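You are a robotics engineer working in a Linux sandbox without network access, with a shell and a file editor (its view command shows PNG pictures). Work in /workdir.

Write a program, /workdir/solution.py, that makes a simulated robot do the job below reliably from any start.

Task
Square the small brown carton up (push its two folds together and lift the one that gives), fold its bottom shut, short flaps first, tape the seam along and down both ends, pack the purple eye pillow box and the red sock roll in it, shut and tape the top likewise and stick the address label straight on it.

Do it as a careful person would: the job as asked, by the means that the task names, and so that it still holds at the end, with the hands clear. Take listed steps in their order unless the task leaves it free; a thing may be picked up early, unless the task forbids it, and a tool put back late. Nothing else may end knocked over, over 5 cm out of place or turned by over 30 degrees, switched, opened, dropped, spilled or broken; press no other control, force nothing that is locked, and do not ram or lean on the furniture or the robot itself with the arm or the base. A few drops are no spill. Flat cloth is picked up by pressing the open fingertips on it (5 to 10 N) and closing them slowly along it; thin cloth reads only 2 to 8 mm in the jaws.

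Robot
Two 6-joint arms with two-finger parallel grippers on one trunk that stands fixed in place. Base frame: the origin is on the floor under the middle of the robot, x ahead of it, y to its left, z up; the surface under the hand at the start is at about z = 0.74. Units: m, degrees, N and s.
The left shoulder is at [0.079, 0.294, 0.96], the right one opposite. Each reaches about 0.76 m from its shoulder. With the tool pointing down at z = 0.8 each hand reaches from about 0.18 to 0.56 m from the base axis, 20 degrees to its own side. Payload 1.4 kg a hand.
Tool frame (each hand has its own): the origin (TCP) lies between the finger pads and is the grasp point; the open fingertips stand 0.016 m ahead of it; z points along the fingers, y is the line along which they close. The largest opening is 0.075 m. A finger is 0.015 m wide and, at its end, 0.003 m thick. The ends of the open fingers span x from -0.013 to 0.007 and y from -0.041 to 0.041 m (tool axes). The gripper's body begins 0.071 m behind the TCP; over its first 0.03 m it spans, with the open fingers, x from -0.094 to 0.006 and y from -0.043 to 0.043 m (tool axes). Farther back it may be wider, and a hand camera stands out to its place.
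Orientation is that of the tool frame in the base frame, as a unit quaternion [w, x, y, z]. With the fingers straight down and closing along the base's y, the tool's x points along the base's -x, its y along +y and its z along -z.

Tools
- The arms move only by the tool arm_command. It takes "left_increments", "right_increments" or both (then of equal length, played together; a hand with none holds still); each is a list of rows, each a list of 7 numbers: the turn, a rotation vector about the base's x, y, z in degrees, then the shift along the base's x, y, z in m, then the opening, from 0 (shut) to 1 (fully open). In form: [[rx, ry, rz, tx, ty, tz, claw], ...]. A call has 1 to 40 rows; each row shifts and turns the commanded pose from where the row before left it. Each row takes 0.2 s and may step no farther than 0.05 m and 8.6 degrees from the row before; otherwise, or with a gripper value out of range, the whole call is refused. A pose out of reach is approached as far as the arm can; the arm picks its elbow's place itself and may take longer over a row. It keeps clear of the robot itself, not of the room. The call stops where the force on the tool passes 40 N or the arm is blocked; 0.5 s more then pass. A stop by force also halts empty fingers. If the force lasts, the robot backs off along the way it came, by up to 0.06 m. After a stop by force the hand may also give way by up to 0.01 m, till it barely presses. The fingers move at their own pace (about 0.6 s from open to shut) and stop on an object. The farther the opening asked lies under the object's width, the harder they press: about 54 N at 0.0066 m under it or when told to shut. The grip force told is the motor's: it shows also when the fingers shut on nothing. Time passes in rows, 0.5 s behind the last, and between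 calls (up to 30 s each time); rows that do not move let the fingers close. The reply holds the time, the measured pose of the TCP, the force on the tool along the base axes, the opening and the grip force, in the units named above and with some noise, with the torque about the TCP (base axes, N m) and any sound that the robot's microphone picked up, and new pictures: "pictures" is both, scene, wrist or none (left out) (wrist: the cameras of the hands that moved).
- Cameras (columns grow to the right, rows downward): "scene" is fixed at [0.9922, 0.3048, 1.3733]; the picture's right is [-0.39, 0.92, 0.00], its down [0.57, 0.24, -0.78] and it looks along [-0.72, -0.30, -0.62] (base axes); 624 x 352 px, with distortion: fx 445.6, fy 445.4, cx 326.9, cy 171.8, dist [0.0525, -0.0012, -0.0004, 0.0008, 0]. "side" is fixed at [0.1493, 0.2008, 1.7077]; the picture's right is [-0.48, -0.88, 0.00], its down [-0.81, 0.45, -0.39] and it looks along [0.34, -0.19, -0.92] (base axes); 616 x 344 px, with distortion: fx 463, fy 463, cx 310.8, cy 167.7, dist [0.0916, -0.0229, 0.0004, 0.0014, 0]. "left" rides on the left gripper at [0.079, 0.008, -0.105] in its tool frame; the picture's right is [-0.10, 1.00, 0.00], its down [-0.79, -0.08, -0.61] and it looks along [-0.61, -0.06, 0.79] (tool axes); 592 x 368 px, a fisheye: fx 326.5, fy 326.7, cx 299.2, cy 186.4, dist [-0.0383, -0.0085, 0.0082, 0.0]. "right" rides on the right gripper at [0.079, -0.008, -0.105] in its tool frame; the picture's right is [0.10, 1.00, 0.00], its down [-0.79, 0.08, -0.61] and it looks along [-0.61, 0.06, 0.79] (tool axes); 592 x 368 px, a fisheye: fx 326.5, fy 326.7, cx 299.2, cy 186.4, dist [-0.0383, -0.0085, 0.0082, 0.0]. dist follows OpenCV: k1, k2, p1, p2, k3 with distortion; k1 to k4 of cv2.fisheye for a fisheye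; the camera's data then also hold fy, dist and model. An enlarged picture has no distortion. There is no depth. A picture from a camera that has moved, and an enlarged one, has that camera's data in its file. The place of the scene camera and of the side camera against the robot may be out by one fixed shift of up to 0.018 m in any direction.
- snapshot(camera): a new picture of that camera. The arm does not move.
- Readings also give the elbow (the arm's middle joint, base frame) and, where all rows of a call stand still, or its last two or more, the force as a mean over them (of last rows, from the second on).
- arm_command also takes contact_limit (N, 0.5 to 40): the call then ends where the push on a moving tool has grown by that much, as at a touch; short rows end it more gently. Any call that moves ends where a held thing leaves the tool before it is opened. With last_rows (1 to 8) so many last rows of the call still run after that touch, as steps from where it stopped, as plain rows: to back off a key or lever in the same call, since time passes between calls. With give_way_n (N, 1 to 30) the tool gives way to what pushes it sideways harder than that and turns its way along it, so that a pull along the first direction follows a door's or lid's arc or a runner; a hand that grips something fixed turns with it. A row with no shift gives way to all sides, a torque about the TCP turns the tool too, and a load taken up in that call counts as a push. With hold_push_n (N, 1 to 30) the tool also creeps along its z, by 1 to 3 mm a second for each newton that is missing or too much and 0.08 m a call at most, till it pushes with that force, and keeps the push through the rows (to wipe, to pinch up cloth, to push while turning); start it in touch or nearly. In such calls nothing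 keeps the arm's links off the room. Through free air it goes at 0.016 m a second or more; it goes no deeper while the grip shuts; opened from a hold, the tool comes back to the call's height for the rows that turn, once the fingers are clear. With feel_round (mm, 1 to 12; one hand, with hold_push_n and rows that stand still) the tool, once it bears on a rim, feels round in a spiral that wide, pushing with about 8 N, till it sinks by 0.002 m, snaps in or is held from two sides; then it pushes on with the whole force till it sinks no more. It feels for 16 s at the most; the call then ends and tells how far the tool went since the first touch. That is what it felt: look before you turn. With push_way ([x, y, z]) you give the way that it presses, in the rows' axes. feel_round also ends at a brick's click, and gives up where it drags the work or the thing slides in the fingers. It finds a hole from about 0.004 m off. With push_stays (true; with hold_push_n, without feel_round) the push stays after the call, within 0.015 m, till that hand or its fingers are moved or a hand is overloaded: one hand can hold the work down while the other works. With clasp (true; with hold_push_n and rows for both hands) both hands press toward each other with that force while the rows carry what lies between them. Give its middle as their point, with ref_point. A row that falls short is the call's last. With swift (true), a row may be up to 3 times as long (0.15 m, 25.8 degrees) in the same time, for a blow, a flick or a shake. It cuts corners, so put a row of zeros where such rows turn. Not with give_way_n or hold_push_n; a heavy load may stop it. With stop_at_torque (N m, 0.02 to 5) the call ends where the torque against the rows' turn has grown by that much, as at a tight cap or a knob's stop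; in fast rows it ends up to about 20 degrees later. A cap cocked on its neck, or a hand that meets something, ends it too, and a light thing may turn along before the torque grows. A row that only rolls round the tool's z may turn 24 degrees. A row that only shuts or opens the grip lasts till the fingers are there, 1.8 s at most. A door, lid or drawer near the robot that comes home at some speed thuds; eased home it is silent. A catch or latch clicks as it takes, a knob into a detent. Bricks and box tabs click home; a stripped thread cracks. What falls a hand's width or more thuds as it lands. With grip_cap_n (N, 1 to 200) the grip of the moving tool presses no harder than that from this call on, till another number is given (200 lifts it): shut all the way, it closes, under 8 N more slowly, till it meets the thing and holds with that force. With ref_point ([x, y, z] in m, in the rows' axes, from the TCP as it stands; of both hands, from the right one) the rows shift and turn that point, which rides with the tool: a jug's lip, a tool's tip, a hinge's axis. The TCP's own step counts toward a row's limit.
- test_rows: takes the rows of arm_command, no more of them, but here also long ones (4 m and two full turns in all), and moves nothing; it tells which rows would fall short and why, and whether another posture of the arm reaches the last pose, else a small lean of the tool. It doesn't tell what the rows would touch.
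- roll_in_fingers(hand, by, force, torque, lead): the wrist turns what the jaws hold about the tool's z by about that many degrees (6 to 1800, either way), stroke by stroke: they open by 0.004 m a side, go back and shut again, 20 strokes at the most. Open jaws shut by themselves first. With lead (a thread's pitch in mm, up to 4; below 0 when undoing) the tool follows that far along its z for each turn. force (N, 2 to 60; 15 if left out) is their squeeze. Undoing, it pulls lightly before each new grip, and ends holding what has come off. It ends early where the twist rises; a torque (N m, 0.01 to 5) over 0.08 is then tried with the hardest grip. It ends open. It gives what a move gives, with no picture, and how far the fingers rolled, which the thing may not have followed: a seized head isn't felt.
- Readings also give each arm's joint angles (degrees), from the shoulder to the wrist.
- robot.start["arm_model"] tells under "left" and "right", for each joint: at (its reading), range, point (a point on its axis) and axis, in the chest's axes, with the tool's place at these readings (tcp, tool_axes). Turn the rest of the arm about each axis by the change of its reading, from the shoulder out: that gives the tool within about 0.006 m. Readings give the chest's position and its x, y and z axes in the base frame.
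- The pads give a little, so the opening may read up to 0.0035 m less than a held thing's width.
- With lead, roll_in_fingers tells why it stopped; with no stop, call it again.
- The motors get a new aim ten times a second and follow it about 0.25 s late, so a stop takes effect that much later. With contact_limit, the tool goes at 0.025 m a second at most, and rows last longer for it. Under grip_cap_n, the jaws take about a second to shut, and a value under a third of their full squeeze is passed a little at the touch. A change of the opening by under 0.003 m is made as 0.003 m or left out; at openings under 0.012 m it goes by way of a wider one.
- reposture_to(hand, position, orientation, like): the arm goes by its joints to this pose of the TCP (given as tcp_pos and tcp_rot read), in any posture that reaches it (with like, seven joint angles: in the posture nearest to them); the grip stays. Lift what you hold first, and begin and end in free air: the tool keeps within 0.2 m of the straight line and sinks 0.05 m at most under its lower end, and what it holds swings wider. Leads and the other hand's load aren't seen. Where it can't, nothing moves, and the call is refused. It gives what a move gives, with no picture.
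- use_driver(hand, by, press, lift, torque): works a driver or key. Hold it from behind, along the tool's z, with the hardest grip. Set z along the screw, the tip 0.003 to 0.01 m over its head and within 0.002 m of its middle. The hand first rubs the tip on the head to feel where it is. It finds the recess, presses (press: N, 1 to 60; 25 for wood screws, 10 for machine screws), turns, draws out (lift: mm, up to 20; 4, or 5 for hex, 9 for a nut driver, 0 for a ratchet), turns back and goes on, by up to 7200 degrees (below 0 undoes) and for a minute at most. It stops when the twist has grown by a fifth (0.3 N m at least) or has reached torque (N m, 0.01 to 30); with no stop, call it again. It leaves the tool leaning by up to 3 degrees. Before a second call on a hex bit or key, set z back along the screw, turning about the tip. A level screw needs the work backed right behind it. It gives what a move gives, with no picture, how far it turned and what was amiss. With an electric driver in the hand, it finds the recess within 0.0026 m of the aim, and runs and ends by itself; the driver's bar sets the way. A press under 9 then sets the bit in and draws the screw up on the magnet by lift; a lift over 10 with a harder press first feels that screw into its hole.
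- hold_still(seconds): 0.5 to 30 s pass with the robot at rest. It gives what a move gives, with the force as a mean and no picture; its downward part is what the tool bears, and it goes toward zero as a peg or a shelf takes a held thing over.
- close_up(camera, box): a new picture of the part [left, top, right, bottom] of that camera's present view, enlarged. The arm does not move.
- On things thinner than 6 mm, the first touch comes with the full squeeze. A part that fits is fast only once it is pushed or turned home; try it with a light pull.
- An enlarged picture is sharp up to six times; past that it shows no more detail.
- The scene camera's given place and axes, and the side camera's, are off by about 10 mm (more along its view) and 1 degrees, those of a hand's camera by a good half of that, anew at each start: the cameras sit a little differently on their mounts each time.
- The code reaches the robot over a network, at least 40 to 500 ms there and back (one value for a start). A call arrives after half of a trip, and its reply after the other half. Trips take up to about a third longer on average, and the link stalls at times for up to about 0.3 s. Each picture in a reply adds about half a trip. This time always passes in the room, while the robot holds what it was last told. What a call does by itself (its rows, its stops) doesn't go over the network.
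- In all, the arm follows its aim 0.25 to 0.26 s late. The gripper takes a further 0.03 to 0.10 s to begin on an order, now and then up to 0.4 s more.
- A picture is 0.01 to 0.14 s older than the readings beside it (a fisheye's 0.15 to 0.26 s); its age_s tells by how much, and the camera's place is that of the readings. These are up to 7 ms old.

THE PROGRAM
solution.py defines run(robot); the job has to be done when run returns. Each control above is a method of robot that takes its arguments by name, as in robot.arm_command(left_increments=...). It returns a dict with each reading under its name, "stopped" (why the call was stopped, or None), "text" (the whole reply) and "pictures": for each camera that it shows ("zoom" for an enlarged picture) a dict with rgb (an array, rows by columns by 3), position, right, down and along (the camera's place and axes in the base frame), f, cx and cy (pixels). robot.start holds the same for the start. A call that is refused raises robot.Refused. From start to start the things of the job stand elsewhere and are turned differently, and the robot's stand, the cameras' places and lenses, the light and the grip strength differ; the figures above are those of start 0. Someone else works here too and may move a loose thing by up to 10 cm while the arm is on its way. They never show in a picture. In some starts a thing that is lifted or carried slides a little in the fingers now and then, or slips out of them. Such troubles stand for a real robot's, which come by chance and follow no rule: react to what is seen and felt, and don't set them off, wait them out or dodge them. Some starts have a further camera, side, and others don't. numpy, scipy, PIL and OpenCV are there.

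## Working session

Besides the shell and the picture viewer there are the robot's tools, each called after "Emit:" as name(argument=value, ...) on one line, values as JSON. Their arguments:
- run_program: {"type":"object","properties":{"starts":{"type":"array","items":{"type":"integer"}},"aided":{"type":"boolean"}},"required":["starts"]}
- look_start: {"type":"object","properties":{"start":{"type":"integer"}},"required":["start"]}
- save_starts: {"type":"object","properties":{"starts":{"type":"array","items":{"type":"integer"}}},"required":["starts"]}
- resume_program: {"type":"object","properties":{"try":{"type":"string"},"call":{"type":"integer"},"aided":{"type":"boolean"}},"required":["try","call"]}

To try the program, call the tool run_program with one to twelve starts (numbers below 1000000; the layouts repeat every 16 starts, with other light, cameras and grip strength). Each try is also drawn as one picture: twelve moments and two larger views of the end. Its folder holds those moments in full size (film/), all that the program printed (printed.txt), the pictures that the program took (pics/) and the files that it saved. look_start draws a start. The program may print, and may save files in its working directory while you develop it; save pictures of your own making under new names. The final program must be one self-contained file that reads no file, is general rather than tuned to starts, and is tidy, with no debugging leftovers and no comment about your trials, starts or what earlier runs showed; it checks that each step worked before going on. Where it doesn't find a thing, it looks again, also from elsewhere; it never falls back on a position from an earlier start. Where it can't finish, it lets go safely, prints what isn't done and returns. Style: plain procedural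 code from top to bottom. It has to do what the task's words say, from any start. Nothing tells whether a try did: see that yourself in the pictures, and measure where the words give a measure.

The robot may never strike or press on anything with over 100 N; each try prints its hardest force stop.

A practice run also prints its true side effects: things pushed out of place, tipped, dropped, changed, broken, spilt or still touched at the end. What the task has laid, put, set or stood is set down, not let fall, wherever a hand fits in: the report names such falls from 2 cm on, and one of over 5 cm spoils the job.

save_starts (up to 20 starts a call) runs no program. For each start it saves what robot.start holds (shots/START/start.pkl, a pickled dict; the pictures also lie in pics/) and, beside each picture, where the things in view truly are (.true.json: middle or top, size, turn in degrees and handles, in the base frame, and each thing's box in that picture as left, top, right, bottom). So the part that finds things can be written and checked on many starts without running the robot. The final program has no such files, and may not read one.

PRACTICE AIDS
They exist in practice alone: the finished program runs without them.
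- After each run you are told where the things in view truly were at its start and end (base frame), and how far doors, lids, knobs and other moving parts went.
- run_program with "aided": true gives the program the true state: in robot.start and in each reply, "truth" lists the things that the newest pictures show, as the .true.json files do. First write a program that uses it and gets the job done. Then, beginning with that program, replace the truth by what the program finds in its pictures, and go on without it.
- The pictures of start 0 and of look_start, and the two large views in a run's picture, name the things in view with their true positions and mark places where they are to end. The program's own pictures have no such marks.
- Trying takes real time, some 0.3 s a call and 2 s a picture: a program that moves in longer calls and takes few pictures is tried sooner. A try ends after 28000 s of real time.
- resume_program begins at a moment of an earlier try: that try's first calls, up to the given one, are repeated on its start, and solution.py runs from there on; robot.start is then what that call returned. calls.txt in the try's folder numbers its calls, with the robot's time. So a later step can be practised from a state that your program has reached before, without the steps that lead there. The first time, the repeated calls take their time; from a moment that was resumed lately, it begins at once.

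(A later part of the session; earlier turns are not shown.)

```bash
cd /workdir && cat dev/a_base.py dev/b_move.py
```

```text
import itertools
import math
import numpy as np
import cv2
from scipy.optimize import least_squares
from scipy.spatial.transform import Rotation

TABLE = 0.74
SIGN = {"left": 1.0, "right": -1.0}
LOW = np.array([-148.0, -88.0, 2.0, -88.0, 2.0, -118.0])
HIGH = np.array([173.0, 118.0, 175.0, 88.0, 178.0, 118.0])
EX, EY, EZ = np.eye(3)


def vec(*a):
    return np.array(a, float)


def unit(v):
    v = np.asarray(v, float)
    return v / np.linalg.norm(v)


def turn(axis, degrees):
    return cv2.Rodrigues(unit(axis) * math.radians(degrees))[0]


def rot(v):
    return cv2.Rodrigues(np.asarray(v, float))[0]


def unrot(R):
    return Rotation.from_matrix(R).as_rotvec()


def pose(R, p):
    T = np.eye(4)
    T[:3, :3], T[:3, 3] = R, p
    return T


def inv(T):
    return pose(T[:3, :3].T, -T[:3, :3].T @ T[:3, 3])


def apply(T, p):
    return np.asarray(p, float) @ T[:3, :3].T + T[:3, 3]


def aim(z, x):
    """Tool axes with the fingers along z and the camera's side towards x."""
    z = unit(z)
    x = unit(np.asarray(x, float) - z * np.dot(x, z))
    return np.column_stack([x, np.cross(z, x), z])


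def links(hand, q):
    """Frames of the six links and of the tool, for joint angles in degrees."""
    s = SIGN[hand]
    T = pose(turn(EZ, -s * q[0]), (0.06, 0.3 * s, 0.96))
    out = [T]
    for shift, axis, angle in (((0.02, 0, 0), EY, q[1]), ((0, 0, 0.264), EY, q[2] - 90),
                               ((0.245, 0, 0.06), EY, q[3]), ((0.074, 0, 0), EZ, s * (q[4] - 90)),
                               ((0, 0, 0), EX, -s * q[5])):
        T = T @ pose(turn(axis, angle), shift)
        out.append(T)
    out.append(T @ pose(aim(EX, -EZ), (0.1663, 0, -0.044)))
    return out


def joints_for(hand, T):
    """Joint angles for a tool pose, and the margin (degrees) to the nearest limit."""
    s = SIGN[hand]
    w = apply(T, (-0.044, 0, -0.1663)) - (0.06, 0.3 * s, 0.96)
    yaw = math.atan2(w[1], w[0])
    R = turn(EZ, -math.degrees(yaw)) @ T[:3, :3]
    side = math.asin(np.clip(R[1, 2], -1, 1))
    pitch = math.atan2(-R[2, 2], R[0, 2])
    x = (turn(EY, math.degrees(pitch)) @ turn(EZ, math.degrees(side))).T @ R[:, 0]
    roll = math.atan2(x[1], -x[2])
    r = math.hypot(w[0], w[1]) - 0.02 - 0.074 * math.cos(pitch)
    h = w[2] + 0.074 * math.sin(pitch)
    upper, fore, d = 0.264, math.hypot(0.245, 0.06), math.hypot(r, h)
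    far = max(0.0, d - (upper + fore))
    bend = math.acos(np.clip((d * d - upper ** 2 - fore ** 2) / (2 * upper * fore), -1, 1))
    q1 = math.degrees(math.atan2(r, h) - math.atan2(fore * math.sin(bend), upper + fore * math.cos(bend)))
    q2 = math.degrees(bend + math.atan2(0.06, 0.245))
    q = vec(-s * math.degrees(yaw), q1, q2, math.degrees(pitch) - q1 - q2 + 90,
            90 + s * math.degrees(side), -s * math.degrees(roll))
    margin = min(np.min(q - LOW), np.min(HIGH - q), math.degrees(bend) - 15 - 1000 * far)
    return q, margin


def read_pose(reply, hand):
    w, x, y, z = reply[hand + "_tcp_rot"]
    return pose(Rotation.from_quat([x, y, z, w]).as_matrix(), reply[hand + "_tcp_pos"])


def read_joints(reply, hand):
    return np.array(reply[hand + "_joint angles"], float)[[0, 1, 3, 4, 5, 6]]


# ---------------------------------------------------------------- motion
# Poses are true ones in the base frame; S["errors"] turns them into what each arm reads.

S = {}
OTHER = {"left": "right", "right": "left"}
TIP = vec(0, 0, 0.013)
STIFFNESS = vec(80, 80, 80, 10, 10, 10)
STICK = vec(0.2, 0.47, 0.38, 0.45, 0.35, 0.35)
MOST_LEAD = vec(6, 6, 6, 14, 14, 10)


class Trouble(Exception):
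    pass


def begin(robot):
    S.clear()
    S.update(robot=robot, reply=robot.start, claw={h: 1.0 for h in SIGN}, load={h: None for h in SIGN},
             errors={h: np.zeros(18) for h in SIGN}, things={}, brown={}, goal={}, told={}, lead={}, drag={}, push={},
             weight={h: (TIP, np.zeros(3)) for h in SIGN})
    take_stock(SIGN)


def stand(hand, errors):
    shoulder = pose(np.eye(3), (0.06, 0.3 * SIGN[hand], 0.96))
    return shoulder @ pose(rot(np.radians(errors[6:9])), errors[9:12] / 1000) @ inv(shoulder)


def true_links(hand, q, errors=None):
    errors = S["errors"][hand] if errors is None else errors
    return stand(hand, errors) @ np.array(links(hand, q + errors[:6]))


def joints(hand, T):
    """The joint readings at which the tool truly is at T, and their margin to the limits."""
    errors = S["errors"][hand]
    q = joints_for(hand, inv(stand(hand, errors)) @ T)
    return q[0] - errors[:6], min(q[1] + 8, np.min(q[0] - errors[:6] - LOW), np.min(HIGH - q[0] + errors[:6]))


def tool(hand):
    return true_links(hand, joints_for(hand, read_pose(S["reply"], hand))[0])[-1]


def at_tip(R, p, point=TIP):
    return pose(R, np.asarray(p, float) - R @ point)


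def shifted(T, d):
    return pose(T[:3, :3], T[:3, 3] + np.asarray(d, float))


def backed(T, d):
    return shifted(T, -d * T[:3, 2])


def between(A, B, t):
    R = rot(unrot(B[:3, :3] @ A[:3, :3].T) * t) @ A[:3, :3]
    return pose(R, A[:3, 3] + t * (B[:3, 3] - A[:3, 3]))


def gap(A, B):
    return np.linalg.norm(B[:3, 3] - A[:3, 3]), math.degrees(np.linalg.norm(unrot(B[:3, :3] @ A[:3, :3].T)))


def levers(hand, q, point):
    """For each joint, the degrees that it gives to a force at a point of the tool and to a torque."""
    frames = np.array(links(hand, q))
    axes = frames[range(6), :3, (2, 1, 1, 1, 2, 0)] * vec(-SIGN[hand], 1, 1, 1, SIGN[hand], -SIGN[hand])[:, None]
    return np.degrees(np.c_[np.cross(axes, apply(frames[6], point) - frames[:6, :3, 3]), axes] / STIFFNESS[:, None])


def strain(hand, q):
    """How far the joints' aims must run ahead for the hand to bear its load and give its push."""
    return sum((levers(hand, q, point)[:, :3] @ force for point, force in (S["weight"][hand], S["push"][hand]) if force.any()), np.zeros(6))


def mend(hands, gain=1.0):
    """Lets the joints' aims run ahead by what the soft joints trail, leaving a push as strong as it is."""
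    for h in hands:
        (point, force), goal, now = S["push"][h], S["goal"][h], tool(h)
        way = force / max(np.linalg.norm(force), 1e-9)
        q = joints(h, now)[0]
        trail = joints(h, shifted(goal, way * ((apply(now, point) - apply(goal, point)) @ way)))[0] - q
        if force.any():
            L = levers(h, q, point)
            trail -= L[:, :3] @ way * (np.linalg.solve(L, trail)[:3] @ way)
        S["lead"][h] = np.clip(S["lead"][h] + gain * trail, -MOST_LEAD, MOST_LEAD)


def push(hand, force=(0, 0, 0), point=TIP):
    S["push"][hand] = (point, np.array(force, float))


def relax(hands):
    for hand in hands:
        S["lead"][hand] = np.zeros(6)
        push(hand)


def move(paths, claw=None, step=0.02, wait=0, **options):
    """Leads the hands through their lists of poses together; returns why it stopped, or None."""
    paths = {h: (list(p) if isinstance(p, list) else [p]) for h, p in paths.items()}
    for h, c in (claw or {}).items():
        S["claw"][h] = float(np.clip(c, 0, 1))
        paths.setdefault(h, [S["goal"][h]])
    track = {h: [S["goal"][h]] for h in paths}
    for k in range(max(len(p) for p in paths.values())):
        legs = {h: (track[h][-1], p[min(k, len(p) - 1)]) for h, p in paths.items()}
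        gaps = [gap(*leg) for leg in legs.values()]
        n = max(1, math.ceil(max(max(d / step, a / min(7.5, 300 * step)) for d, a in gaps) - 1e-6))
        for h, leg in legs.items():
            track[h] += [between(*leg, (i + 1) / n) for i in range(n)]
    told = {}
    for h, poses in track.items():
        angles = np.array([q + strain(h, q) for q in (joints(h, T)[0] for T in poses)]) + S["lead"][h]
        fading = np.clip(1 - np.arange(len(poses)) / min(len(poses) - 1, 4), 0, 1)
        angles += fading[:, None] * (joints_for(h, S["told"][h])[0] - STICK * S["drag"][h] - angles[0])
        told[h] = [S["told"][h]]
        for last, q in zip(angles, angles[1:]):
            S["drag"][h] = np.clip(S["drag"][h] + (q - last) / 0.2, -1, 1)
            told[h].append(links(h, np.clip(q + STICK * S["drag"][h], LOW + 1, HIGH - 1))[-1])
    rows = {h: [] for h in told}
    for k in range(len(told[h]) - 1):
        n = math.ceil(max(max(d / 0.048, a / 8.4, 0.5) for d, a in (gap(*poses[k:k + 2]) for poses in told.values())))
        for h, poses in told.items():
            A, B = poses[k:k + 2]
            rows[h] += [(np.r_[np.degrees(unrot(B[:3, :3] @ A[:3, :3].T)), B[:3, 3] - A[:3, 3]] / n).round(7).tolist() + [S["claw"][h]]] * n
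    rows = {h: r + [[0.0] * 6 + [S["claw"][h]]] * wait for h, r in rows.items()}
    for k in range(0, len(rows[h]), 40):
        S["reply"] = S["robot"].arm_command(**{h + "_increments": r[k:k + 40] for h, r in rows.items()}, **options)
        if S["reply"]["stopped"]:
            take_stock(paths)
            if "contact_limit" not in options:
                raise Trouble("a move was stopped: " + S["reply"]["stopped"][:120])
            return S["reply"]["stopped"]
    S["goal"].update({h: poses[-1] for h, poses in track.items()})
    S["told"].update({h: poses[-1] for h, poses in told.items()})
    return None


def take_stock(hands):
    relax(hands)
    S["goal"].update({h: tool(h) for h in hands})
    S["drag"].update({h: np.zeros(6) for h in hands})
    S["told"].update({h: read_pose(S["reply"], h) for h in hands})


def settle(targets, tries=3, tolerance=0.002):
    """In free air, takes out what the soft joints leave between the aim and the tool."""
    for _ in range(tries):
        off = {h: T for h, T in targets.items() if max(gap(tool(h), T)[0] / tolerance, gap(tool(h), T)[1] / 1.5) > 1}
        if not off:
            break
        mend(off)
        move(off)


def hand_balls(width):
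    """Balls (x, y, z, radius) that cover a hand, in its tool frame."""
    balls = [(-0.044, 0, -0.12, 0.036), (-0.044, 0, -0.165, 0.042), (0.088, 0, -0.12, 0.018),
             (0.055, 0, -0.124, 0.012), (0.025, 0, -0.127, 0.012), (0, 0, -0.128, 0.012)]
    for s in (-1, 1):
        y = s * width / 2
        balls += [(-0.001, y + s * 0.002, 0.009, 0.006), (-0.005, y + s * 0.003, -0.006, 0.01),
                  (-0.011, y + s * 0.005, -0.025, 0.015), (-0.008, y + s * 0.01, -0.05, 0.016),
                  (-0.036, y + s * 0.01, -0.05, 0.016)]
        balls += [(x, s * max(width / 2 + 0.012, 0.029), -0.08, 0.022) for x in (-0.008, -0.044, -0.08)]
    return np.array(balls)


def arm_balls(hand, q):
    frames = true_links(hand, q)
    balls = hand_balls(0.075 * S["claw"][hand])
    if S["load"][hand] is not None:
        balls = np.vstack([balls, S["load"][hand]])
    parts = [(frames[6], balls),
             (frames[3], np.array([(0, 0, 0, 0.042), (0.03, 0, 0.04, 0.035), (0.074, 0, 0.045, 0.038)])),
             (frames[2], np.array([(0, 0, 0, 0.05)] + [(x, 0, 0.06, 0.04) for x in (0.02, 0.08, 0.14, 0.2)])),
             (frames[1], np.array([(0, 0, z, 0.045) for z in (0.07, 0.135, 0.2)]))]
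    return np.vstack([np.column_stack([apply(T, b[:, :3]), b[:, 3]]) for T, b in parts])


def room(balls, slabs):
    """The least distance between balls and slabs."""
    T, half = np.array([s[0] for s in slabs]), np.array([s[1] for s in slabs])
    d = np.abs(np.einsum("sbi,sij->sbj", balls[None, :, :3] - T[:, None, :3, 3], T[:, :3, :3])) - half[:, None]
    return (np.linalg.norm(np.maximum(d, 0), axis=2) + np.minimum(d.max(2), 0) - balls[:, 3]).min()


def clearance(hand, q, skip=(), other=None):
    """How far an arm keeps from the table, the things on it, the robot's plate and the other arm."""
    balls = arm_balls(hand, q)
    slabs = [(pose(np.eye(3), (0.02, 0, 0.88)), vec(0.11, 0.39, 0.03))]
    slabs += [s for name, thing in S["things"].items() if name not in skip for s in thing]
    least = room(balls[:-3], slabs)
    if "table" not in skip:
        least = min(least, (balls[:, 2] - balls[:, 3]).min() - TABLE)
    if "arm" not in skip:
        other = arm_balls(OTHER[hand], joints(OTHER[hand], S["goal"][OTHER[hand]])[0]) if other is None else other
        apart = np.linalg.norm(balls[:, None, :3] - other[None, :, :3], axis=2) - balls[:, None, 3] - other[None, :, 3]
        least = min(least, apart.min() - 0.01)
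    return least


def route(hand, T, skip=(), spare=0.025):
    """Poses that lead the hand by its joints to T, clear of everything; None where there is no way."""
    a, b = joints(hand, S["goal"][hand])[0], joints(hand, T)[0]
    a, b = np.clip(a, LOW + 1.5, HIGH - 1.5), np.clip(b, LOW + 1.5, HIGH - 1.5)
    other = arm_balls(OTHER[hand], joints(OTHER[hand], S["goal"][OTHER[hand]])[0])
    weight = vec(1, 1, 0.9, 0.5, 0.4, 0.25)
    ends = [(q, clearance(hand, q, skip, other) - 0.002) for q in (a, b)]

    def free(q):
        need = min([spare] + [c + 0.0012 * np.linalg.norm((q - e) * weight) for e, c in ends])
        return clearance(hand, q, skip, other) >= need

    def line(p, q):
        n = max(1, math.ceil(np.linalg.norm((q - p) * weight) / 2.5))
        return [p + (q - p) * (k + 1) / n for k in range(n)]

    def open_line(p, q):
        points = line(p, q)
        return all(free(x) for k in (4, 2, 1, 3, 0) for x in points[k::5])

    way = [a, b]
    if not open_line(a, b):
        chance = np.random.default_rng(0)
        trees = [[(a, None)], [(b, None)]]
        for k in range(1500):
            side = k % 2
            centre = (a, b, (a + b) / 2 - (0, 25, 10, 0, 0, 0))[chance.integers(3)]
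            q = np.clip(centre + chance.normal(size=6) * chance.uniform(3, 30) / weight ** 0.7, LOW + 5, HIGH - 5)
            q[2] = max(q[2], 35)
            near = [min(t, key=lambda node: np.linalg.norm((node[0] - q) * weight)) for t in trees]
            if not free(q) or not open_line(near[side][0], q):
                continue
            trees[side].append((q, near[side]))
            if open_line(q, near[1 - side][0]):
                way = [q]
                while near[0]:
                    way, near[0] = [near[0][0]] + way, near[0][1]
                while near[1]:
                    way, near[1] = way + [near[1][0]], near[1][1]
                break
        else:
            return None
        for _ in range(25):
            i, j = sorted(chance.uniform(0, len(way) - 1, 2))
            p, q = (way[int(t)] + (way[int(t) + 1] - way[int(t)]) * (t % 1) for t in (i, j))
            if int(i) != int(j) and open_line(p, q):
                way = way[:int(i) + 1] + [p, q] + way[int(j) + 1:]
    points = [x for p, q in zip(way, way[1:]) for x in line(p, q)]
    poses, last = [], S["goal"][hand]
    for P, following in zip(*(lambda c: (c, c[1:]))([true_links(hand, q)[-1] for q in points])):
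        d, angle = gap(last, following)
        if d > 0.04 or angle > 7.4:
            poses.append(P)
            last = P
    return poses + [T]


def travel(hand, T, claw=None, skip=(), step=0.04, exact=False):
    if claw is not None:
        S["claw"][hand], claw = max(claw, S["claw"][hand]), {hand: claw}
    poses = route(hand, T, skip) or route(hand, T, skip, 0.008)
    if poses is None:
        raise Trouble(f"the {hand} arm finds no clear way")
    relax([hand])
    move({hand: poses}, claw, step)
    settle({hand: T}, *((3, 0.002) if exact else (1, 0.012)))


def reach(hand, T, claw=None, skip=()):
    """Travels to T; where things are near, by way of a pose over it from which the hand comes down slowly."""
    over = shifted(T, 0.05 * EZ)
    if clearance(hand, joints(hand, T)[0], ("carton", "arm")) < 0.05 and joints(hand, over)[1] > 4:
        travel(hand, over, claw, skip)
        move({hand: T}, step=0.012)
    else:
        travel(hand, T, claw, skip)
```

```bash
cd /workdir && cat dev/c_cam.py dev/d_fit.py dev/e_cal.py
```

```text
# ---------------------------------------------------------------- cameras

def camera_pose(pic):
    u, _, v = np.linalg.svd(np.column_stack([pic["right"], pic["down"], pic["along"]]))
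    return pose(u @ v, pic["position"])


def project(pic, T, points):
    """Pixels of base-frame points in a picture whose camera stands at T."""
    p = (np.asarray(points, float) - T[:3, 3]) @ T[:3, :3]
    k = pic.get("dist")
    if pic.get("model") == "fisheye":
        r = np.hypot(p[..., 0], p[..., 1]) + 1e-12
        a = np.arctan2(r, p[..., 2])
        s = a * (1 + k[0] * a ** 2 + k[1] * a ** 4 + k[2] * a ** 6 + k[3] * a ** 8) / r
        x, y = p[..., 0] * s, p[..., 1] * s
    else:
        z = np.maximum(p[..., 2], 1e-3)
        x, y = p[..., 0] / z, p[..., 1] / z
        if k is not None:
            r = np.minimum(x * x + y * y, 2.0)
            s = 1 + k[0] * r + k[1] * r * r + k[4] * r ** 3
            x, y = (x * s + 2 * k[2] * x * y + k[3] * (r + 2 * x * x), y * s + k[2] * (r + 2 * y * y) + 2 * k[3] * x * y)
    return np.stack([pic["f"] * x + pic["cx"], pic.get("fy", pic["f"]) * y + pic["cy"]], -1)


def rays(pic, T, pixels):
    """Unit directions in the base frame that the pixels look along."""
    pixels = np.asarray(pixels, float)
    x = (pixels[..., 0] - pic["cx"]) / pic["f"]
    y = (pixels[..., 1] - pic["cy"]) / pic.get("fy", pic["f"])
    k = pic.get("dist")
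    r = np.hypot(x, y) + 1e-12
    a = r.copy()
    if pic.get("model") == "fisheye":
        for _ in range(8):
            a = r / (1 + k[0] * a ** 2 + k[1] * a ** 4 + k[2] * a ** 6 + k[3] * a ** 8)
    else:
        for _ in range(0 if k is None else 8):
            a = r / (1 + k[0] * a ** 2 + k[1] * a ** 4 + k[4] * a ** 6)
        a = np.arctan(a)
    return np.stack([x / r * np.sin(a), y / r * np.sin(a), np.cos(a)], -1) @ T[:3, :3].T


def on_level(pic, T, pixels, z):
    d = rays(pic, T, pixels)
    return T[:3, 3] + d * ((z - T[2, 3]) / np.minimum(d[..., 2:], -1e-3))


# ---------------------------------------------------------------- shapes, and fitting them to pictures

LENGTH, WIDTH, HEIGHT, BOARD, FLAP = 0.22, 0.15, 0.1015, 0.0035, 0.076


def carton_slabs(T, skew, flaps):
    """The carton's panels as (pose, half size): four walls, four bottom flaps, four top flaps.

    Its frame has x along the length, y from the front wall to the back wall and z from bottom to top.
    Walls and flaps go front, left, back, right; a flap is open at 0 degrees and shut at 90.
    """
    lean = vec(-math.cos(math.radians(skew)), math.sin(math.radians(skew)), 0) * WIDTH
    a, b = vec(-LENGTH / 2, -WIDTH / 2, 0), vec(LENGTH / 2, -WIDTH / 2, 0)
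    corners = [a, b, b + lean, a + lean]
    walls, ends = [], [[], []]
    for k in range(4):
        p, q = corners[k], corners[(k + 1) % 4]
        along, size = unit(q - p), np.linalg.norm(q - p)
        inward = vec(-along[1], along[0], 0)
        middle = (p + q) / 2 - inward * BOARD / 2
        high = HEIGHT / 2 - BOARD * (k % 2)
        walls.append((T @ pose(np.column_stack([along, inward, EZ]), middle), vec(size / 2, BOARD / 2, high)))
        for end, up in enumerate((-EZ, EZ)):
            angle = math.radians(flaps[4 * end + k])
            out = up * math.cos(angle) + inward * math.sin(angle)
            R = np.column_stack([along, np.cross(out, along), out])
            ends[end].append((T @ pose(R, middle + up * high + out * FLAP / 2),
                              vec(size / 2 - (0.005 if k % 2 else 0.001), BOARD / 2, FLAP / 2)))
    return walls + ends[0] + ends[1]


def cast(slabs, origin, directions):
    """Distance to the first slab along each ray (inf where there is none), and the normal there."""
    depth, normal = np.full(len(directions), np.inf), np.zeros((len(directions), 3))
    for T, half in slabs:
        o, d = (origin - T[:3, 3]) @ T[:3, :3], directions @ T[:3, :3]
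        d = np.where(np.abs(d) < 1e-9, 1e-9, d)
        near, far = (-np.sign(d) * half - o) / d, (np.sign(d) * half - o) / d
        face, t = near.argmax(1), near.max(1)
        hit = (t < far.min(1)) & (t > 0) & (t < depth)
        depth[hit] = t[hit]
        normal[hit] = T[:3, :3].T[face[hit]] * -np.sign(d[hit, face[hit]])[:, None]
    return depth, normal


def slab_edges(half, spacing):
    """Points along a slab's edges in its own frame, with the edges' directions."""
    points, ways = [], []
    for k in range(3):
        n = int(2 * half[k] / spacing)
        if n < 2:
            continue
        for s in (-1, 1):
            for t in (-1, 1):
                p = np.zeros((n, 3))
                p[:, k] = (np.arange(n) + 0.5) / n * 2 - 1
                p[:, (k + 1) % 3], p[:, (k + 2) % 3] = s, t
                points.append(p * half)
                ways.append(np.tile(np.eye(3)[k], (n, 1)))
    return np.vstack(points), np.vstack(ways)


def gripper_parts(width):
    """Corner points of the convex parts of a hand, in its tool frame."""
    def block(xs, ys, zs):
        return [(x, y, z) for x in xs for y in ys for z in zs]
    parts = []
    for s in (-1, 1):
        y = s * width / 2
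        middle = block((-0.056, 0.008), (y, y + s * 0.026), (-0.055,))
        parts.append(block((-0.009, 0.007), (y, y + s * 0.003), (0.016,)) + middle)
        parts.append(middle + block((-0.094, 0.008), (y, y + s * 0.028), (-0.065, -0.075)))
    side = max(0.045, width / 2 + 0.028)
    parts.append(block((-0.094, 0.008), (-side, side), (-0.068, -0.1)))
    parts.append(block((-0.085, -0.012), (-0.032, 0.032), (-0.1, -0.2)))
    parts.append(block((-0.012, 0.102), (-0.014, 0.014), (-0.106, -0.136)))
    return [np.array(p) for p in parts]


def hull_mask(pic, C, parts):
    """The pixels that convex parts, given by their corners in the base frame, cover."""
    mask = np.zeros(pic["rgb"].shape[:2], np.uint8)
    t = np.linspace(0, 1, 5)[:, None, None, None]
    for p in parts:
        p = (p[:, None] * t + p[None] * (1 - t)).reshape(-1, 3)
        p = p[(p - C[:3, 3]) @ C[:3, 2] > 0.012]
        if len(p) > 2:
            cv2.fillConvexPoly(mask, cv2.convexHull(np.clip(project(pic, C, p), -5000, 5000).astype(np.int32)), 1)
    return mask


def grow(mask, n):
    return cv2.dilate(mask.astype(np.uint8), cv2.getStructuringElement(cv2.MORPH_ELLIPSE, (2 * n + 1, 2 * n + 1))) > 0


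def tint(rgb):
    """Logarithms of red over green and of blue over green, which shade hardly changes."""
    v = np.log(np.asarray(rgb, np.float32) + 6)
    return np.stack([v[..., 0] - v[..., 1], v[..., 2] - v[..., 1]], -1)


def sample(image, pixels):
    pixels = np.asarray(pixels, np.float32)
    flat = pixels.reshape(-1, 2)
    flat = np.vstack([flat, np.zeros((-len(flat) % 512, 2), np.float32)]).reshape(-1, 512, 2)
    out = cv2.remap(image, flat[..., 0], flat[..., 1], cv2.INTER_LINEAR, borderMode=cv2.BORDER_REPLICATE)
    return out.reshape(-1, *image.shape[2:])[:pixels.size // 2].reshape(pixels.shape[:-1] + image.shape[2:])


def find_edges(view, C, slabs, reach, inner=False, spacing=0.01):
    """Pairs points on the slabs' visible edges with the edges that the picture shows near them."""
    pic, eye = view["pic"], C[:3, 3]
    parts = [slab_edges(half, spacing) for _, half in slabs]
    index = np.concatenate([np.full(len(p), k) for k, (p, _) in enumerate(parts)])
    local = np.vstack([p for p, _ in parts])
    world = np.vstack([apply(T, p) for (T, _), (p, _) in zip(slabs, parts)])
    way = np.vstack([w @ T[:3, :3].T for (T, _), (_, w) in zip(slabs, parts)])
    at = project(pic, C, world)
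    along = project(pic, C, world + 0.001 * way) - at
    along /= np.linalg.norm(along, axis=1, keepdims=True) + 1e-9
    normal = along[:, ::-1] * (1, -1)
    far = np.linalg.norm(world - eye, axis=1)
    rows, columns = pic["rgb"].shape[:2]
    keep = ((world - eye) @ C[:3, 2] > 0.02) & (at > 3).all(1) & (at < (columns - 4, rows - 4)).all(1)
    keep &= cast(slabs, eye, (world - eye) / far[:, None])[0] > far - 0.001
    index, local, at, along, normal, far = (v[keep] for v in (index, local, at, along, normal, far))
    if not len(at):
        return None
    (d0, n0), (d1, n1) = (cast(slabs, eye, rays(pic, C, at + s * 0.7 * normal)) for s in (-1, 1))
    normal[np.isinf(d0)] *= -1
    outline = np.isinf(d0) != np.isinf(d1)
    outline &= np.isinf(cast(slabs, eye, rays(pic, C, at + 4 * normal))[0])
    keep = outline.copy()
    if inner:
        (d2, n2), (d3, n3) = (cast(slabs, eye, rays(pic, C, at + s * 5 * normal)) for s in (-1, 1))
        both = np.isfinite(d0) & np.isfinite(d1) & np.isfinite(d2) & np.isfinite(d3)
        with np.errstate(invalid="ignore"):
            keep |= both & ((np.abs(d0 - d1) > 0.012) | (((n0 * n1).sum(1) < 0.8) & ((n2 * n3).sum(1) < 0.8)))
    index, local, at, along, normal, far, outline = (v[keep] for v in (index, local, at, along, normal, far, outline))
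    if not len(at):
        return None
    steps = np.arange(-reach - 3, reach + 4)
    grid = (at[:, None, None] + normal[:, None, None] * steps[None, :, None, None]
            + along[:, None, None] * np.arange(-2, 3)[None, None, :, None])
    colour, like, hidden = (sample(view[k], grid).mean(2) for k in ("tone", "like", "hidden"))
    hidden = np.maximum(hidden, ((grid < 0) | (grid > (columns - 1, rows - 1))).any((2, 3)))
    change = np.linalg.norm(colour[:, 2:] - colour[:, :-2], axis=2)
    strong = change[:, 2:-2]
    peak = (strong >= change[:, 1:-3]) & (strong >= change[:, 3:-1])
    inside, outside = like[:, :-6], like[:, 6:]
    worth = np.where(outline[:, None], np.clip(inside - outside, 0.03, 1) * inside, 0.5 * np.minimum(inside, outside))
    seen = (hidden[:, :-6] < 0.1) & (hidden[:, 6:] < 0.1) & (hidden[:, 3:-3] < 0.1)
    score = np.minimum(strong / 0.12, 1) * worth * peak * seen * np.exp(-0.5 * (steps[3:-3] / reach) ** 2)
    best, n = score.argmax(1), np.arange(len(at))
    a, b, c = (change[n, best + k] for k in (1, 2, 3))
    offset = steps[3:-3][best] + np.clip(0.5 * (a - c) / np.minimum(a - 2 * b + c, -1e-6), -0.5, 0.5)
    weight = score[n, best]
    return dict(index=index, local=local, normal=normal, found=at + normal * offset[:, None], offset=offset,
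                weight=np.where(weight > 0.08, np.sqrt(weight), 0), outline=outline, open=seen[:, reach])


def edge_misses(view, C, slabs, edges):
    T = np.array([T for T, _ in slabs])[edges["index"]]
    world = np.einsum("nij,nj->ni", T[:, :3, :3], edges["local"]) + T[:, :3, 3]
    return ((project(view["pic"], C, world) - edges["found"]) * edges["normal"]).sum(1)


def fit_edges(views, model, x0, spread, reaches=(24, 16, 10, 6, 4, 3), inner=False, centre=None):
    """Moves the numbers x, each within about its spread, till model(x) lies on the pictures' edges.

    model(x) gives the slabs and each view's camera pose. Returns x and the share of edges that agree.
    """
    x, spread = np.array(x0, float), np.array(spread, float)
    centre = x.copy() if centre is None else np.array(centre, float)
    for reach in reaches:
        slabs, cameras = model(x)
        found = [find_edges(v, C, slabs, reach, inner and reach <= 6) for v, C in zip(views, cameras)]
        if all(e is None for e in found):
            return x, 0.0
        weight, outline, shown = (np.concatenate([e[k] for e in found if e]) for k in ("weight", "outline", "open"))

        def misses(x):
            slabs, cameras = model(x)
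            return np.concatenate([edge_misses(v, C, slabs, e) for v, C, e in zip(views, cameras, found) if e])
        r = misses(x)
        J = np.column_stack([(misses(x + 0.01 * d) - r) / 0.01 for d in np.diag(spread)])
        u, step = (x - centre) / spread, np.zeros(len(x))
        for scale in np.geomspace(reach, max(0.8, reach / 5), 8):
            w = weight ** 2 / (1 + ((r + J @ step) / scale) ** 2) ** 2 / max(1.5, reach / 4) ** 2
            step = -np.linalg.solve((J.T * w) @ J + np.eye(len(x)), (J.T * w) @ r + u)
        x += step * spread
    agree = (np.abs(misses(x)) < 2) & (weight > 0)
    return x, (agree & outline & shown).sum() / max(20, (outline & shown).sum())


# ---------------------------------------------------------------- pictures, and what the arms truly do

USUAL = np.r_[0, 0.8, 0, 0, 0, 0, 0, -1, np.zeros(10)]
SPREAD = np.r_[1.5, 1.5, 1.5, 3.5, 2, 2, 0.5, 0.4, 0.5, 10, 6, 6, 0.5, 0.5, 0.5, 5, 5, 15]
FINGERTIPS = np.array([(0.0054, -0.0397, 0.0142), (0.0054, 0.0397, 0.0142)])


def mount(hand, errors):
    """The hand camera's pose in the tool frame."""
    s = SIGN[hand]
    u, _, v = np.linalg.svd([[-0.0975 * s, -0.7868, -0.6094], [0.9952, -0.0773 * s, -0.0593 * s], [0, -0.6122, 0.7907]])
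    return pose(u @ v, (0.079, 0.0078 * s, -0.105)) @ pose(rot(np.radians(errors[12:15])), errors[15:] / 1000)


def box_corners(slab):
    return apply(slab[0], np.array([(x, y, z) for x in (-1, 1) for y in (-1, 1) for z in (-1, 1)]) * slab[1])


def make_view(hand, pic, widths, other):
    """A hand camera's picture with its true pose, how much each pixel looks like card, and what the arms hide."""
    rgb = pic["rgb"]
    q = joints_for(hand, camera_pose(pic) @ inv(mount(hand, np.zeros(18))))[0]
    T = true_links(hand, q)[-1]
    C = T @ mount(hand, S["errors"][hand])
    smooth = cv2.GaussianBlur(rgb, (0, 0), 1)
    view = dict(hand=hand, pic=pic, q=q, T=T, C=C, tint=tint(smooth), tone=np.log(rgb.astype(np.float32) + 25))
    parts = [apply(T, p) for p in gripper_parts(widths[hand])[:5]]
    parts += [apply(other[6], p) for p in gripper_parts(widths[OTHER[hand]])]
    parts += [box_corners((other[3] @ pose(np.eye(3), (0.04, 0, 0.02)), vec(0.075, 0.04, 0.06))),
              box_corners((other[2] @ pose(np.eye(3), (0.12, 0, 0.05)), vec(0.16, 0.04, 0.045)))]
    view["arms"] = hull_mask(pic, C, parts)
    view["hidden"] = grow(view["arms"], 20).astype(np.float32)
    if hand in S["brown"]:
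        rate_card(view)
    return view


def rate_card(view):
    off = (view["tint"] - S["brown"][view["hand"]]) / (0.085, 0.13)
    view["like"] = np.exp(-0.5 * (off ** 2).sum(2)).astype(np.float32)
    grey = (view["like"] < 0.1) & (off[..., 0] > -5.5) & (off[..., 0] < 0) & (view["pic"]["rgb"].max(2) < 125)
    slack = 8 if S["errors"][view["hand"]][15:].any() else 22
    view["hidden"] = grow(grow(view["arms"], slack) & grey | (cv2.erode(view["arms"], np.ones((2 * slack, 2 * slack))) > 0), 3).astype(np.float32)


def look(hand):
    pic = S["robot"].snapshot(camera=hand)["pictures"][hand]
    other = true_links(OTHER[hand], read_joints(S["reply"], OTHER[hand]))
    return make_view(hand, pic, {h: S["reply"][h + "_grip_width"] for h in SIGN}, other)


def level_map(view, image, z, cell=0.004):
    """The picture laid on a level plane, on a grid that starts at (0.1, -0.8); and where it shows anything."""
    x, y = np.meshgrid(np.arange(0.1, 0.9, cell), np.arange(-0.8, 0.8, cell), indexing="ij")
    points = np.stack([x, y, np.full_like(x, z)], -1)
    at = project(view["pic"], view["C"], points)
    shown = (at > 1).all(2) & (at < np.array(image.shape[1::-1]) - 2).all(2) & (sample(view["hidden"], at) < 0.5)
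    return sample(image.astype(np.float32), at), shown


def best_rectangle(score, size, yaws, rim=0.03, cell=0.004):
    """Middle and turn of the rectangle that has the most score within and the least round it."""
    n = int((math.hypot(*size) / 2 + rim) / cell) + 1
    x, y = np.meshgrid(*[np.arange(-n, n + 1) * cell] * 2, indexing="ij")
    best = (-np.inf,)
    for yaw in yaws:
        c, s = math.cos(math.radians(yaw)), math.sin(math.radians(yaw))
        out = np.maximum(np.abs(c * x + s * y) - size[0] / 2, np.abs(c * y - s * x) - size[1] / 2)
        kernel = ((out < 0) * 2.0 - (out < rim)) / (out < 0).sum()
        total = cv2.filter2D(score.astype(np.float32), -1, kernel.astype(np.float32), borderType=cv2.BORDER_CONSTANT)
        i, j = np.unravel_index(total.argmax(), total.shape)
        best = max(best, (total[i, j], 0.1 + i * cell, -0.8 + j * cell, yaw))
    return best


def flat_pose(x, y, yaw):
    """The frame of the flat carton whose outline has its middle at x, y."""
    R = turn(EZ, yaw) @ np.column_stack([EY, EZ, EX])
    return pose(R, vec(x, y, TABLE + BOARD + WIDTH / 2) + R[:, 0] * WIDTH / 2)


def green_of(view):
    t = view["tint"]
    return (t[..., 0] < S["brown"].get(view["hand"], (0.3,))[0] - 0.55) & (t[..., 1] < 0.05) & (view["pic"]["rgb"][..., 1] > 35)


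def find_flat_carton(views):
    """Learns the card's colour from what lies on the green mat, and finds the flat carton roughly."""
    total, count = 0, 0
    for view in views:
        green, shown = level_map(view, green_of(view), TABLE)
        green = cv2.morphologyEx(((green > 0.5) & shown).astype(np.uint8), cv2.MORPH_OPEN, np.ones((2, 2)))
        green[:25], green[160:], green[:, :110], green[:, 300:] = 0, 0, 0, 0
        if green.sum() < 300:
            continue
        within = cv2.fillConvexPoly(np.zeros_like(green), cv2.convexHull(cv2.findNonZero(green)), 1) > 0
        colour = level_map(view, view["tint"], TABLE)[0][within & shown & ~grow(green, 3)]
        S["brown"][view["hand"]] = np.median(colour[colour[:, 0] - colour[:, 1] > np.median(colour[:, 0] - colour[:, 1]) - 0.05], 0)
        rate_card(view)
        like, shown = level_map(view, view["like"] * (view["like"] > 0.4), TABLE + 0.01)
        total = total + np.where(grow(within, 16), like - 0.3, -0.1) * shown
        count = count + shown
    if len(S["brown"]) < 2:
        return None
    found = best_rectangle(total / np.maximum(count, 1), (HEIGHT + 2 * FLAP, LENGTH + WIDTH), range(-45, 46, 3))
    return found[1:] if found[0] > 0.25 else None


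def find_mat(views):
    """The middle of the green mat that the work is done on."""
    total, count = 0, 0
    for view in views:
        green, shown = level_map(view, green_of(view), TABLE)
        shown &= level_map(view, view["like"], TABLE)[0] < 0.3
        total, count = total + (green - 0.4) * shown, count + shown
    return vec(*best_rectangle(total / np.maximum(count, 1), (0.32, 0.44), [0], 0.02)[1:3])


def see_fingertips(hand, views):
    """The open fingertips' pixels, from the mean of pictures with changing backgrounds."""
    mean = np.mean([v["pic"]["rgb"][..., :2].mean(2) for v in views], 0).astype(np.float32)
    tips = []
    for u, v in project(views[0]["pic"], mount(hand, np.zeros(18)), FINGERTIPS).astype(int):
        window = mean[v - 55:v + 65, u - 55:u + 55]
        limit = (np.percentile(window[-25:], 15) + np.median(window[:55])) / 2
        dark = (cv2.resize(window, None, fx=4, fy=4, interpolation=cv2.INTER_CUBIC) < limit).astype(np.uint8)
        _, labels, boxes, _ = cv2.connectedComponentsWithStats(cv2.morphologyEx(dark, cv2.MORPH_OPEN, np.ones((5, 5))))
        k = np.bincount(labels[-1][labels[-1] > 0]).argmax()
        top = boxes[k, 1]
        tips.append((u - 55.5 + (np.flatnonzero(labels[top + 6] == k).mean() + 0.5) / 4, v - 55.5 + top / 4))
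    return np.array(tips)


def camera_on(view, slabs, reaches):
    """Where the camera must be for the slabs to lie on the picture, and how firmly that is known."""
    def camera(x):
        return view["C"] @ pose(rot(x[:3]), x[3:])
    x, share = fit_edges([view], lambda x: (slabs, [camera(x)]), np.zeros(6), [0.06] * 3 + [0.015] * 3, reaches)
    C = camera(x)
    edges = find_edges(view, C, slabs, 3)
    if share < 0.5:
        return None
    edges = {k: v[(edges["weight"] > 0) & (np.abs(edges["offset"]) < 1.5)] for k, v in edges.items()}
    r = edge_misses(view, C, slabs, edges)
    J = np.column_stack([(edge_misses(view, C @ pose(rot(d[:3]), d[3:]), slabs, edges) - r) / 1e-5 for d in np.eye(6) * 1e-5])
    doubt = np.linalg.inv(J.T @ J / 8 + np.eye(6)) + np.diag([0.002] * 3 + [0.0007] * 3) ** 2
    return C, np.linalg.cholesky(np.linalg.inv(doubt)).T


def solve_errors(views, tips, place, doubt=(0.03, 0.03, 5)):
    """Fits both arms' errors and the flat carton's place to the cameras' poses against the carton."""
    views = [v for v in views if v.get("against")]

    def misses(x):
        errors = {"left": USUAL + x[:18] * SPREAD, "right": USUAL + x[18:36] * SPREAD}
        carton = flat_pose(*(place + x[36:] * doubt))
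        out = [x]
        for v in views:
            e = errors[v["hand"]]
            E = inv(carton @ v["against"][0]) @ true_links(v["hand"], v["q"], e)[-1] @ mount(v["hand"], e)
            r = v["against"][1] @ np.r_[unrot(E[:3, :3]), E[:3, 3]]
            out.append(r / (1 + r @ r / 30) ** 0.25)
        for h, (pic, pixels) in tips.items():
            out.append((project(pic, mount(h, errors[h]), FINGERTIPS) - pixels).ravel() / 0.7)
        return np.concatenate(out)
    x = least_squares(misses, np.zeros(39), ftol=1e-4).x
    S["errors"] = {"left": USUAL + x[:18] * SPREAD, "right": USUAL + x[18:36] * SPREAD}
    S["goal"] = {h: true_links(h, joints_for(h, S["told"][h])[0] - S["lead"][h] - STICK * S["drag"][h])[-1] for h in SIGN}
    return place + x[36:] * doubt


def viewpoints(hand, target, count, chance):
    """Tool poses in widely differing postures whose camera has the target in the upper middle of its picture."""
    found = []
    while len(found) < 60:
        q = chance.uniform((-15, -25, 35, 0, 35, -105), (70, 65, 150, 82, 145, 105))
        T = links(hand, q)[-1]
        d = apply(inv(T @ mount(hand, np.zeros(18))), target)
        far = np.linalg.norm(d)
        if (0.29 < far < 0.42 and abs(d[0]) < 0.2 * far and -0.33 * far < d[1] < -0.12 * far and d[2] > 0
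                and T[2, 3] > 0.88 and SIGN[hand] * T[1, 3] > -0.12 and clearance(hand, q) > 0.04):
            found.append(q)
    chosen = [joints(hand, S["goal"][hand])[0]]
    for _ in range(count):
        chosen.append(max(found, key=lambda q: min(np.linalg.norm((q - c) * (1, 1, 1, 1, 1, 0.4)) for c in chosen)))
    order = [chosen.pop(0)]
    while chosen:
        order.append(chosen.pop(int(np.argmin([np.abs((q - order[-1]) * (1, 1, 1, 1, 1, 0.6)).max() for q in chosen]))))
    return order[1:]


def rest_pose(hand):
    return links(hand, vec(-25, -25, 125, 55, 90, 0))[-1]


def calibrate(given=None):
    """Looks at the flat carton from many postures to learn each arm's errors; returns the carton's place."""
    S["things"]["leaflet"] = [(pose(turn(EY, 18), (0.66, 0.02, 0.87)), vec(0.04, 0.35, 0.15))]
    S["things"]["clutter"] = [(pose(np.eye(3), (0.5, 0, TABLE)), vec(0.3, 0.8, 0.08))]
    views = []
    for hand, q in (("left", (25, -20, 110, 70, 95, 25)), ("right", (25, -20, 110, 70, 95, 25))):
        travel(hand, links(hand, vec(*q))[-1], 1.0)
    views = [look(hand) for hand in SIGN]
    place = find_flat_carton(views)
    if place is None:
        raise Trouble("the flat carton is not to be seen")
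    place, doubt = np.array(place), (0.03, 0.03, 5)
    if given is not None:
        place, doubt = np.array(given), (0.0003, 0.0003, 0.3)
    chance, tips = np.random.default_rng(1), {}

    def measure(view, reaches):
        carton = flat_pose(*place)
        view["C"] = true_links(view["hand"], view["q"])[-1] @ mount(view["hand"], S["errors"][view["hand"]])
        seen = camera_on(view, carton_slabs(carton, 2, [0] * 8), reaches)
        view["against"] = seen and (inv(carton) @ seen[0], seen[1])

    for view in views:
        measure(view, (48, 36, 24, 16, 10, 6, 4, 3))
    for hand in SIGN:
        travel(OTHER[hand], rest_pose(OTHER[hand]))
        for k, q in enumerate(viewpoints(hand, vec(*place[:2], TABLE), 7, chance)):
            if k in (0, 2, 4):
                place = solve_errors(views, tips, place, doubt)
            travel(hand, true_links(hand, q)[-1])
            views.append(look(hand))
            measure(views[-1], (40, 28, 16, 10, 6, 4, 3))
        own = [v for v in views if v["hand"] == hand]
        tips[hand] = own[0]["pic"], see_fingertips(hand, own)
    place = solve_errors(views, tips, place, doubt)
    for view in views:
        measure(view, (10, 6, 4, 3))
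    place = solve_errors(views, tips, place, doubt)
    S["views"] = views
    for view in views:
        view["C"] = true_links(view["hand"], view["q"])[-1] @ mount(view["hand"], S["errors"][view["hand"]])
    S["mat"] = find_mat(views)
    note_carton(flat_pose(*place), 2, np.zeros(8))
    if min(sum(bool(v["against"]) for v in views if v["hand"] == h) for h in SIGN) < 5:
        raise Trouble("the hands' cameras do not show the carton well enough")
    return place
```

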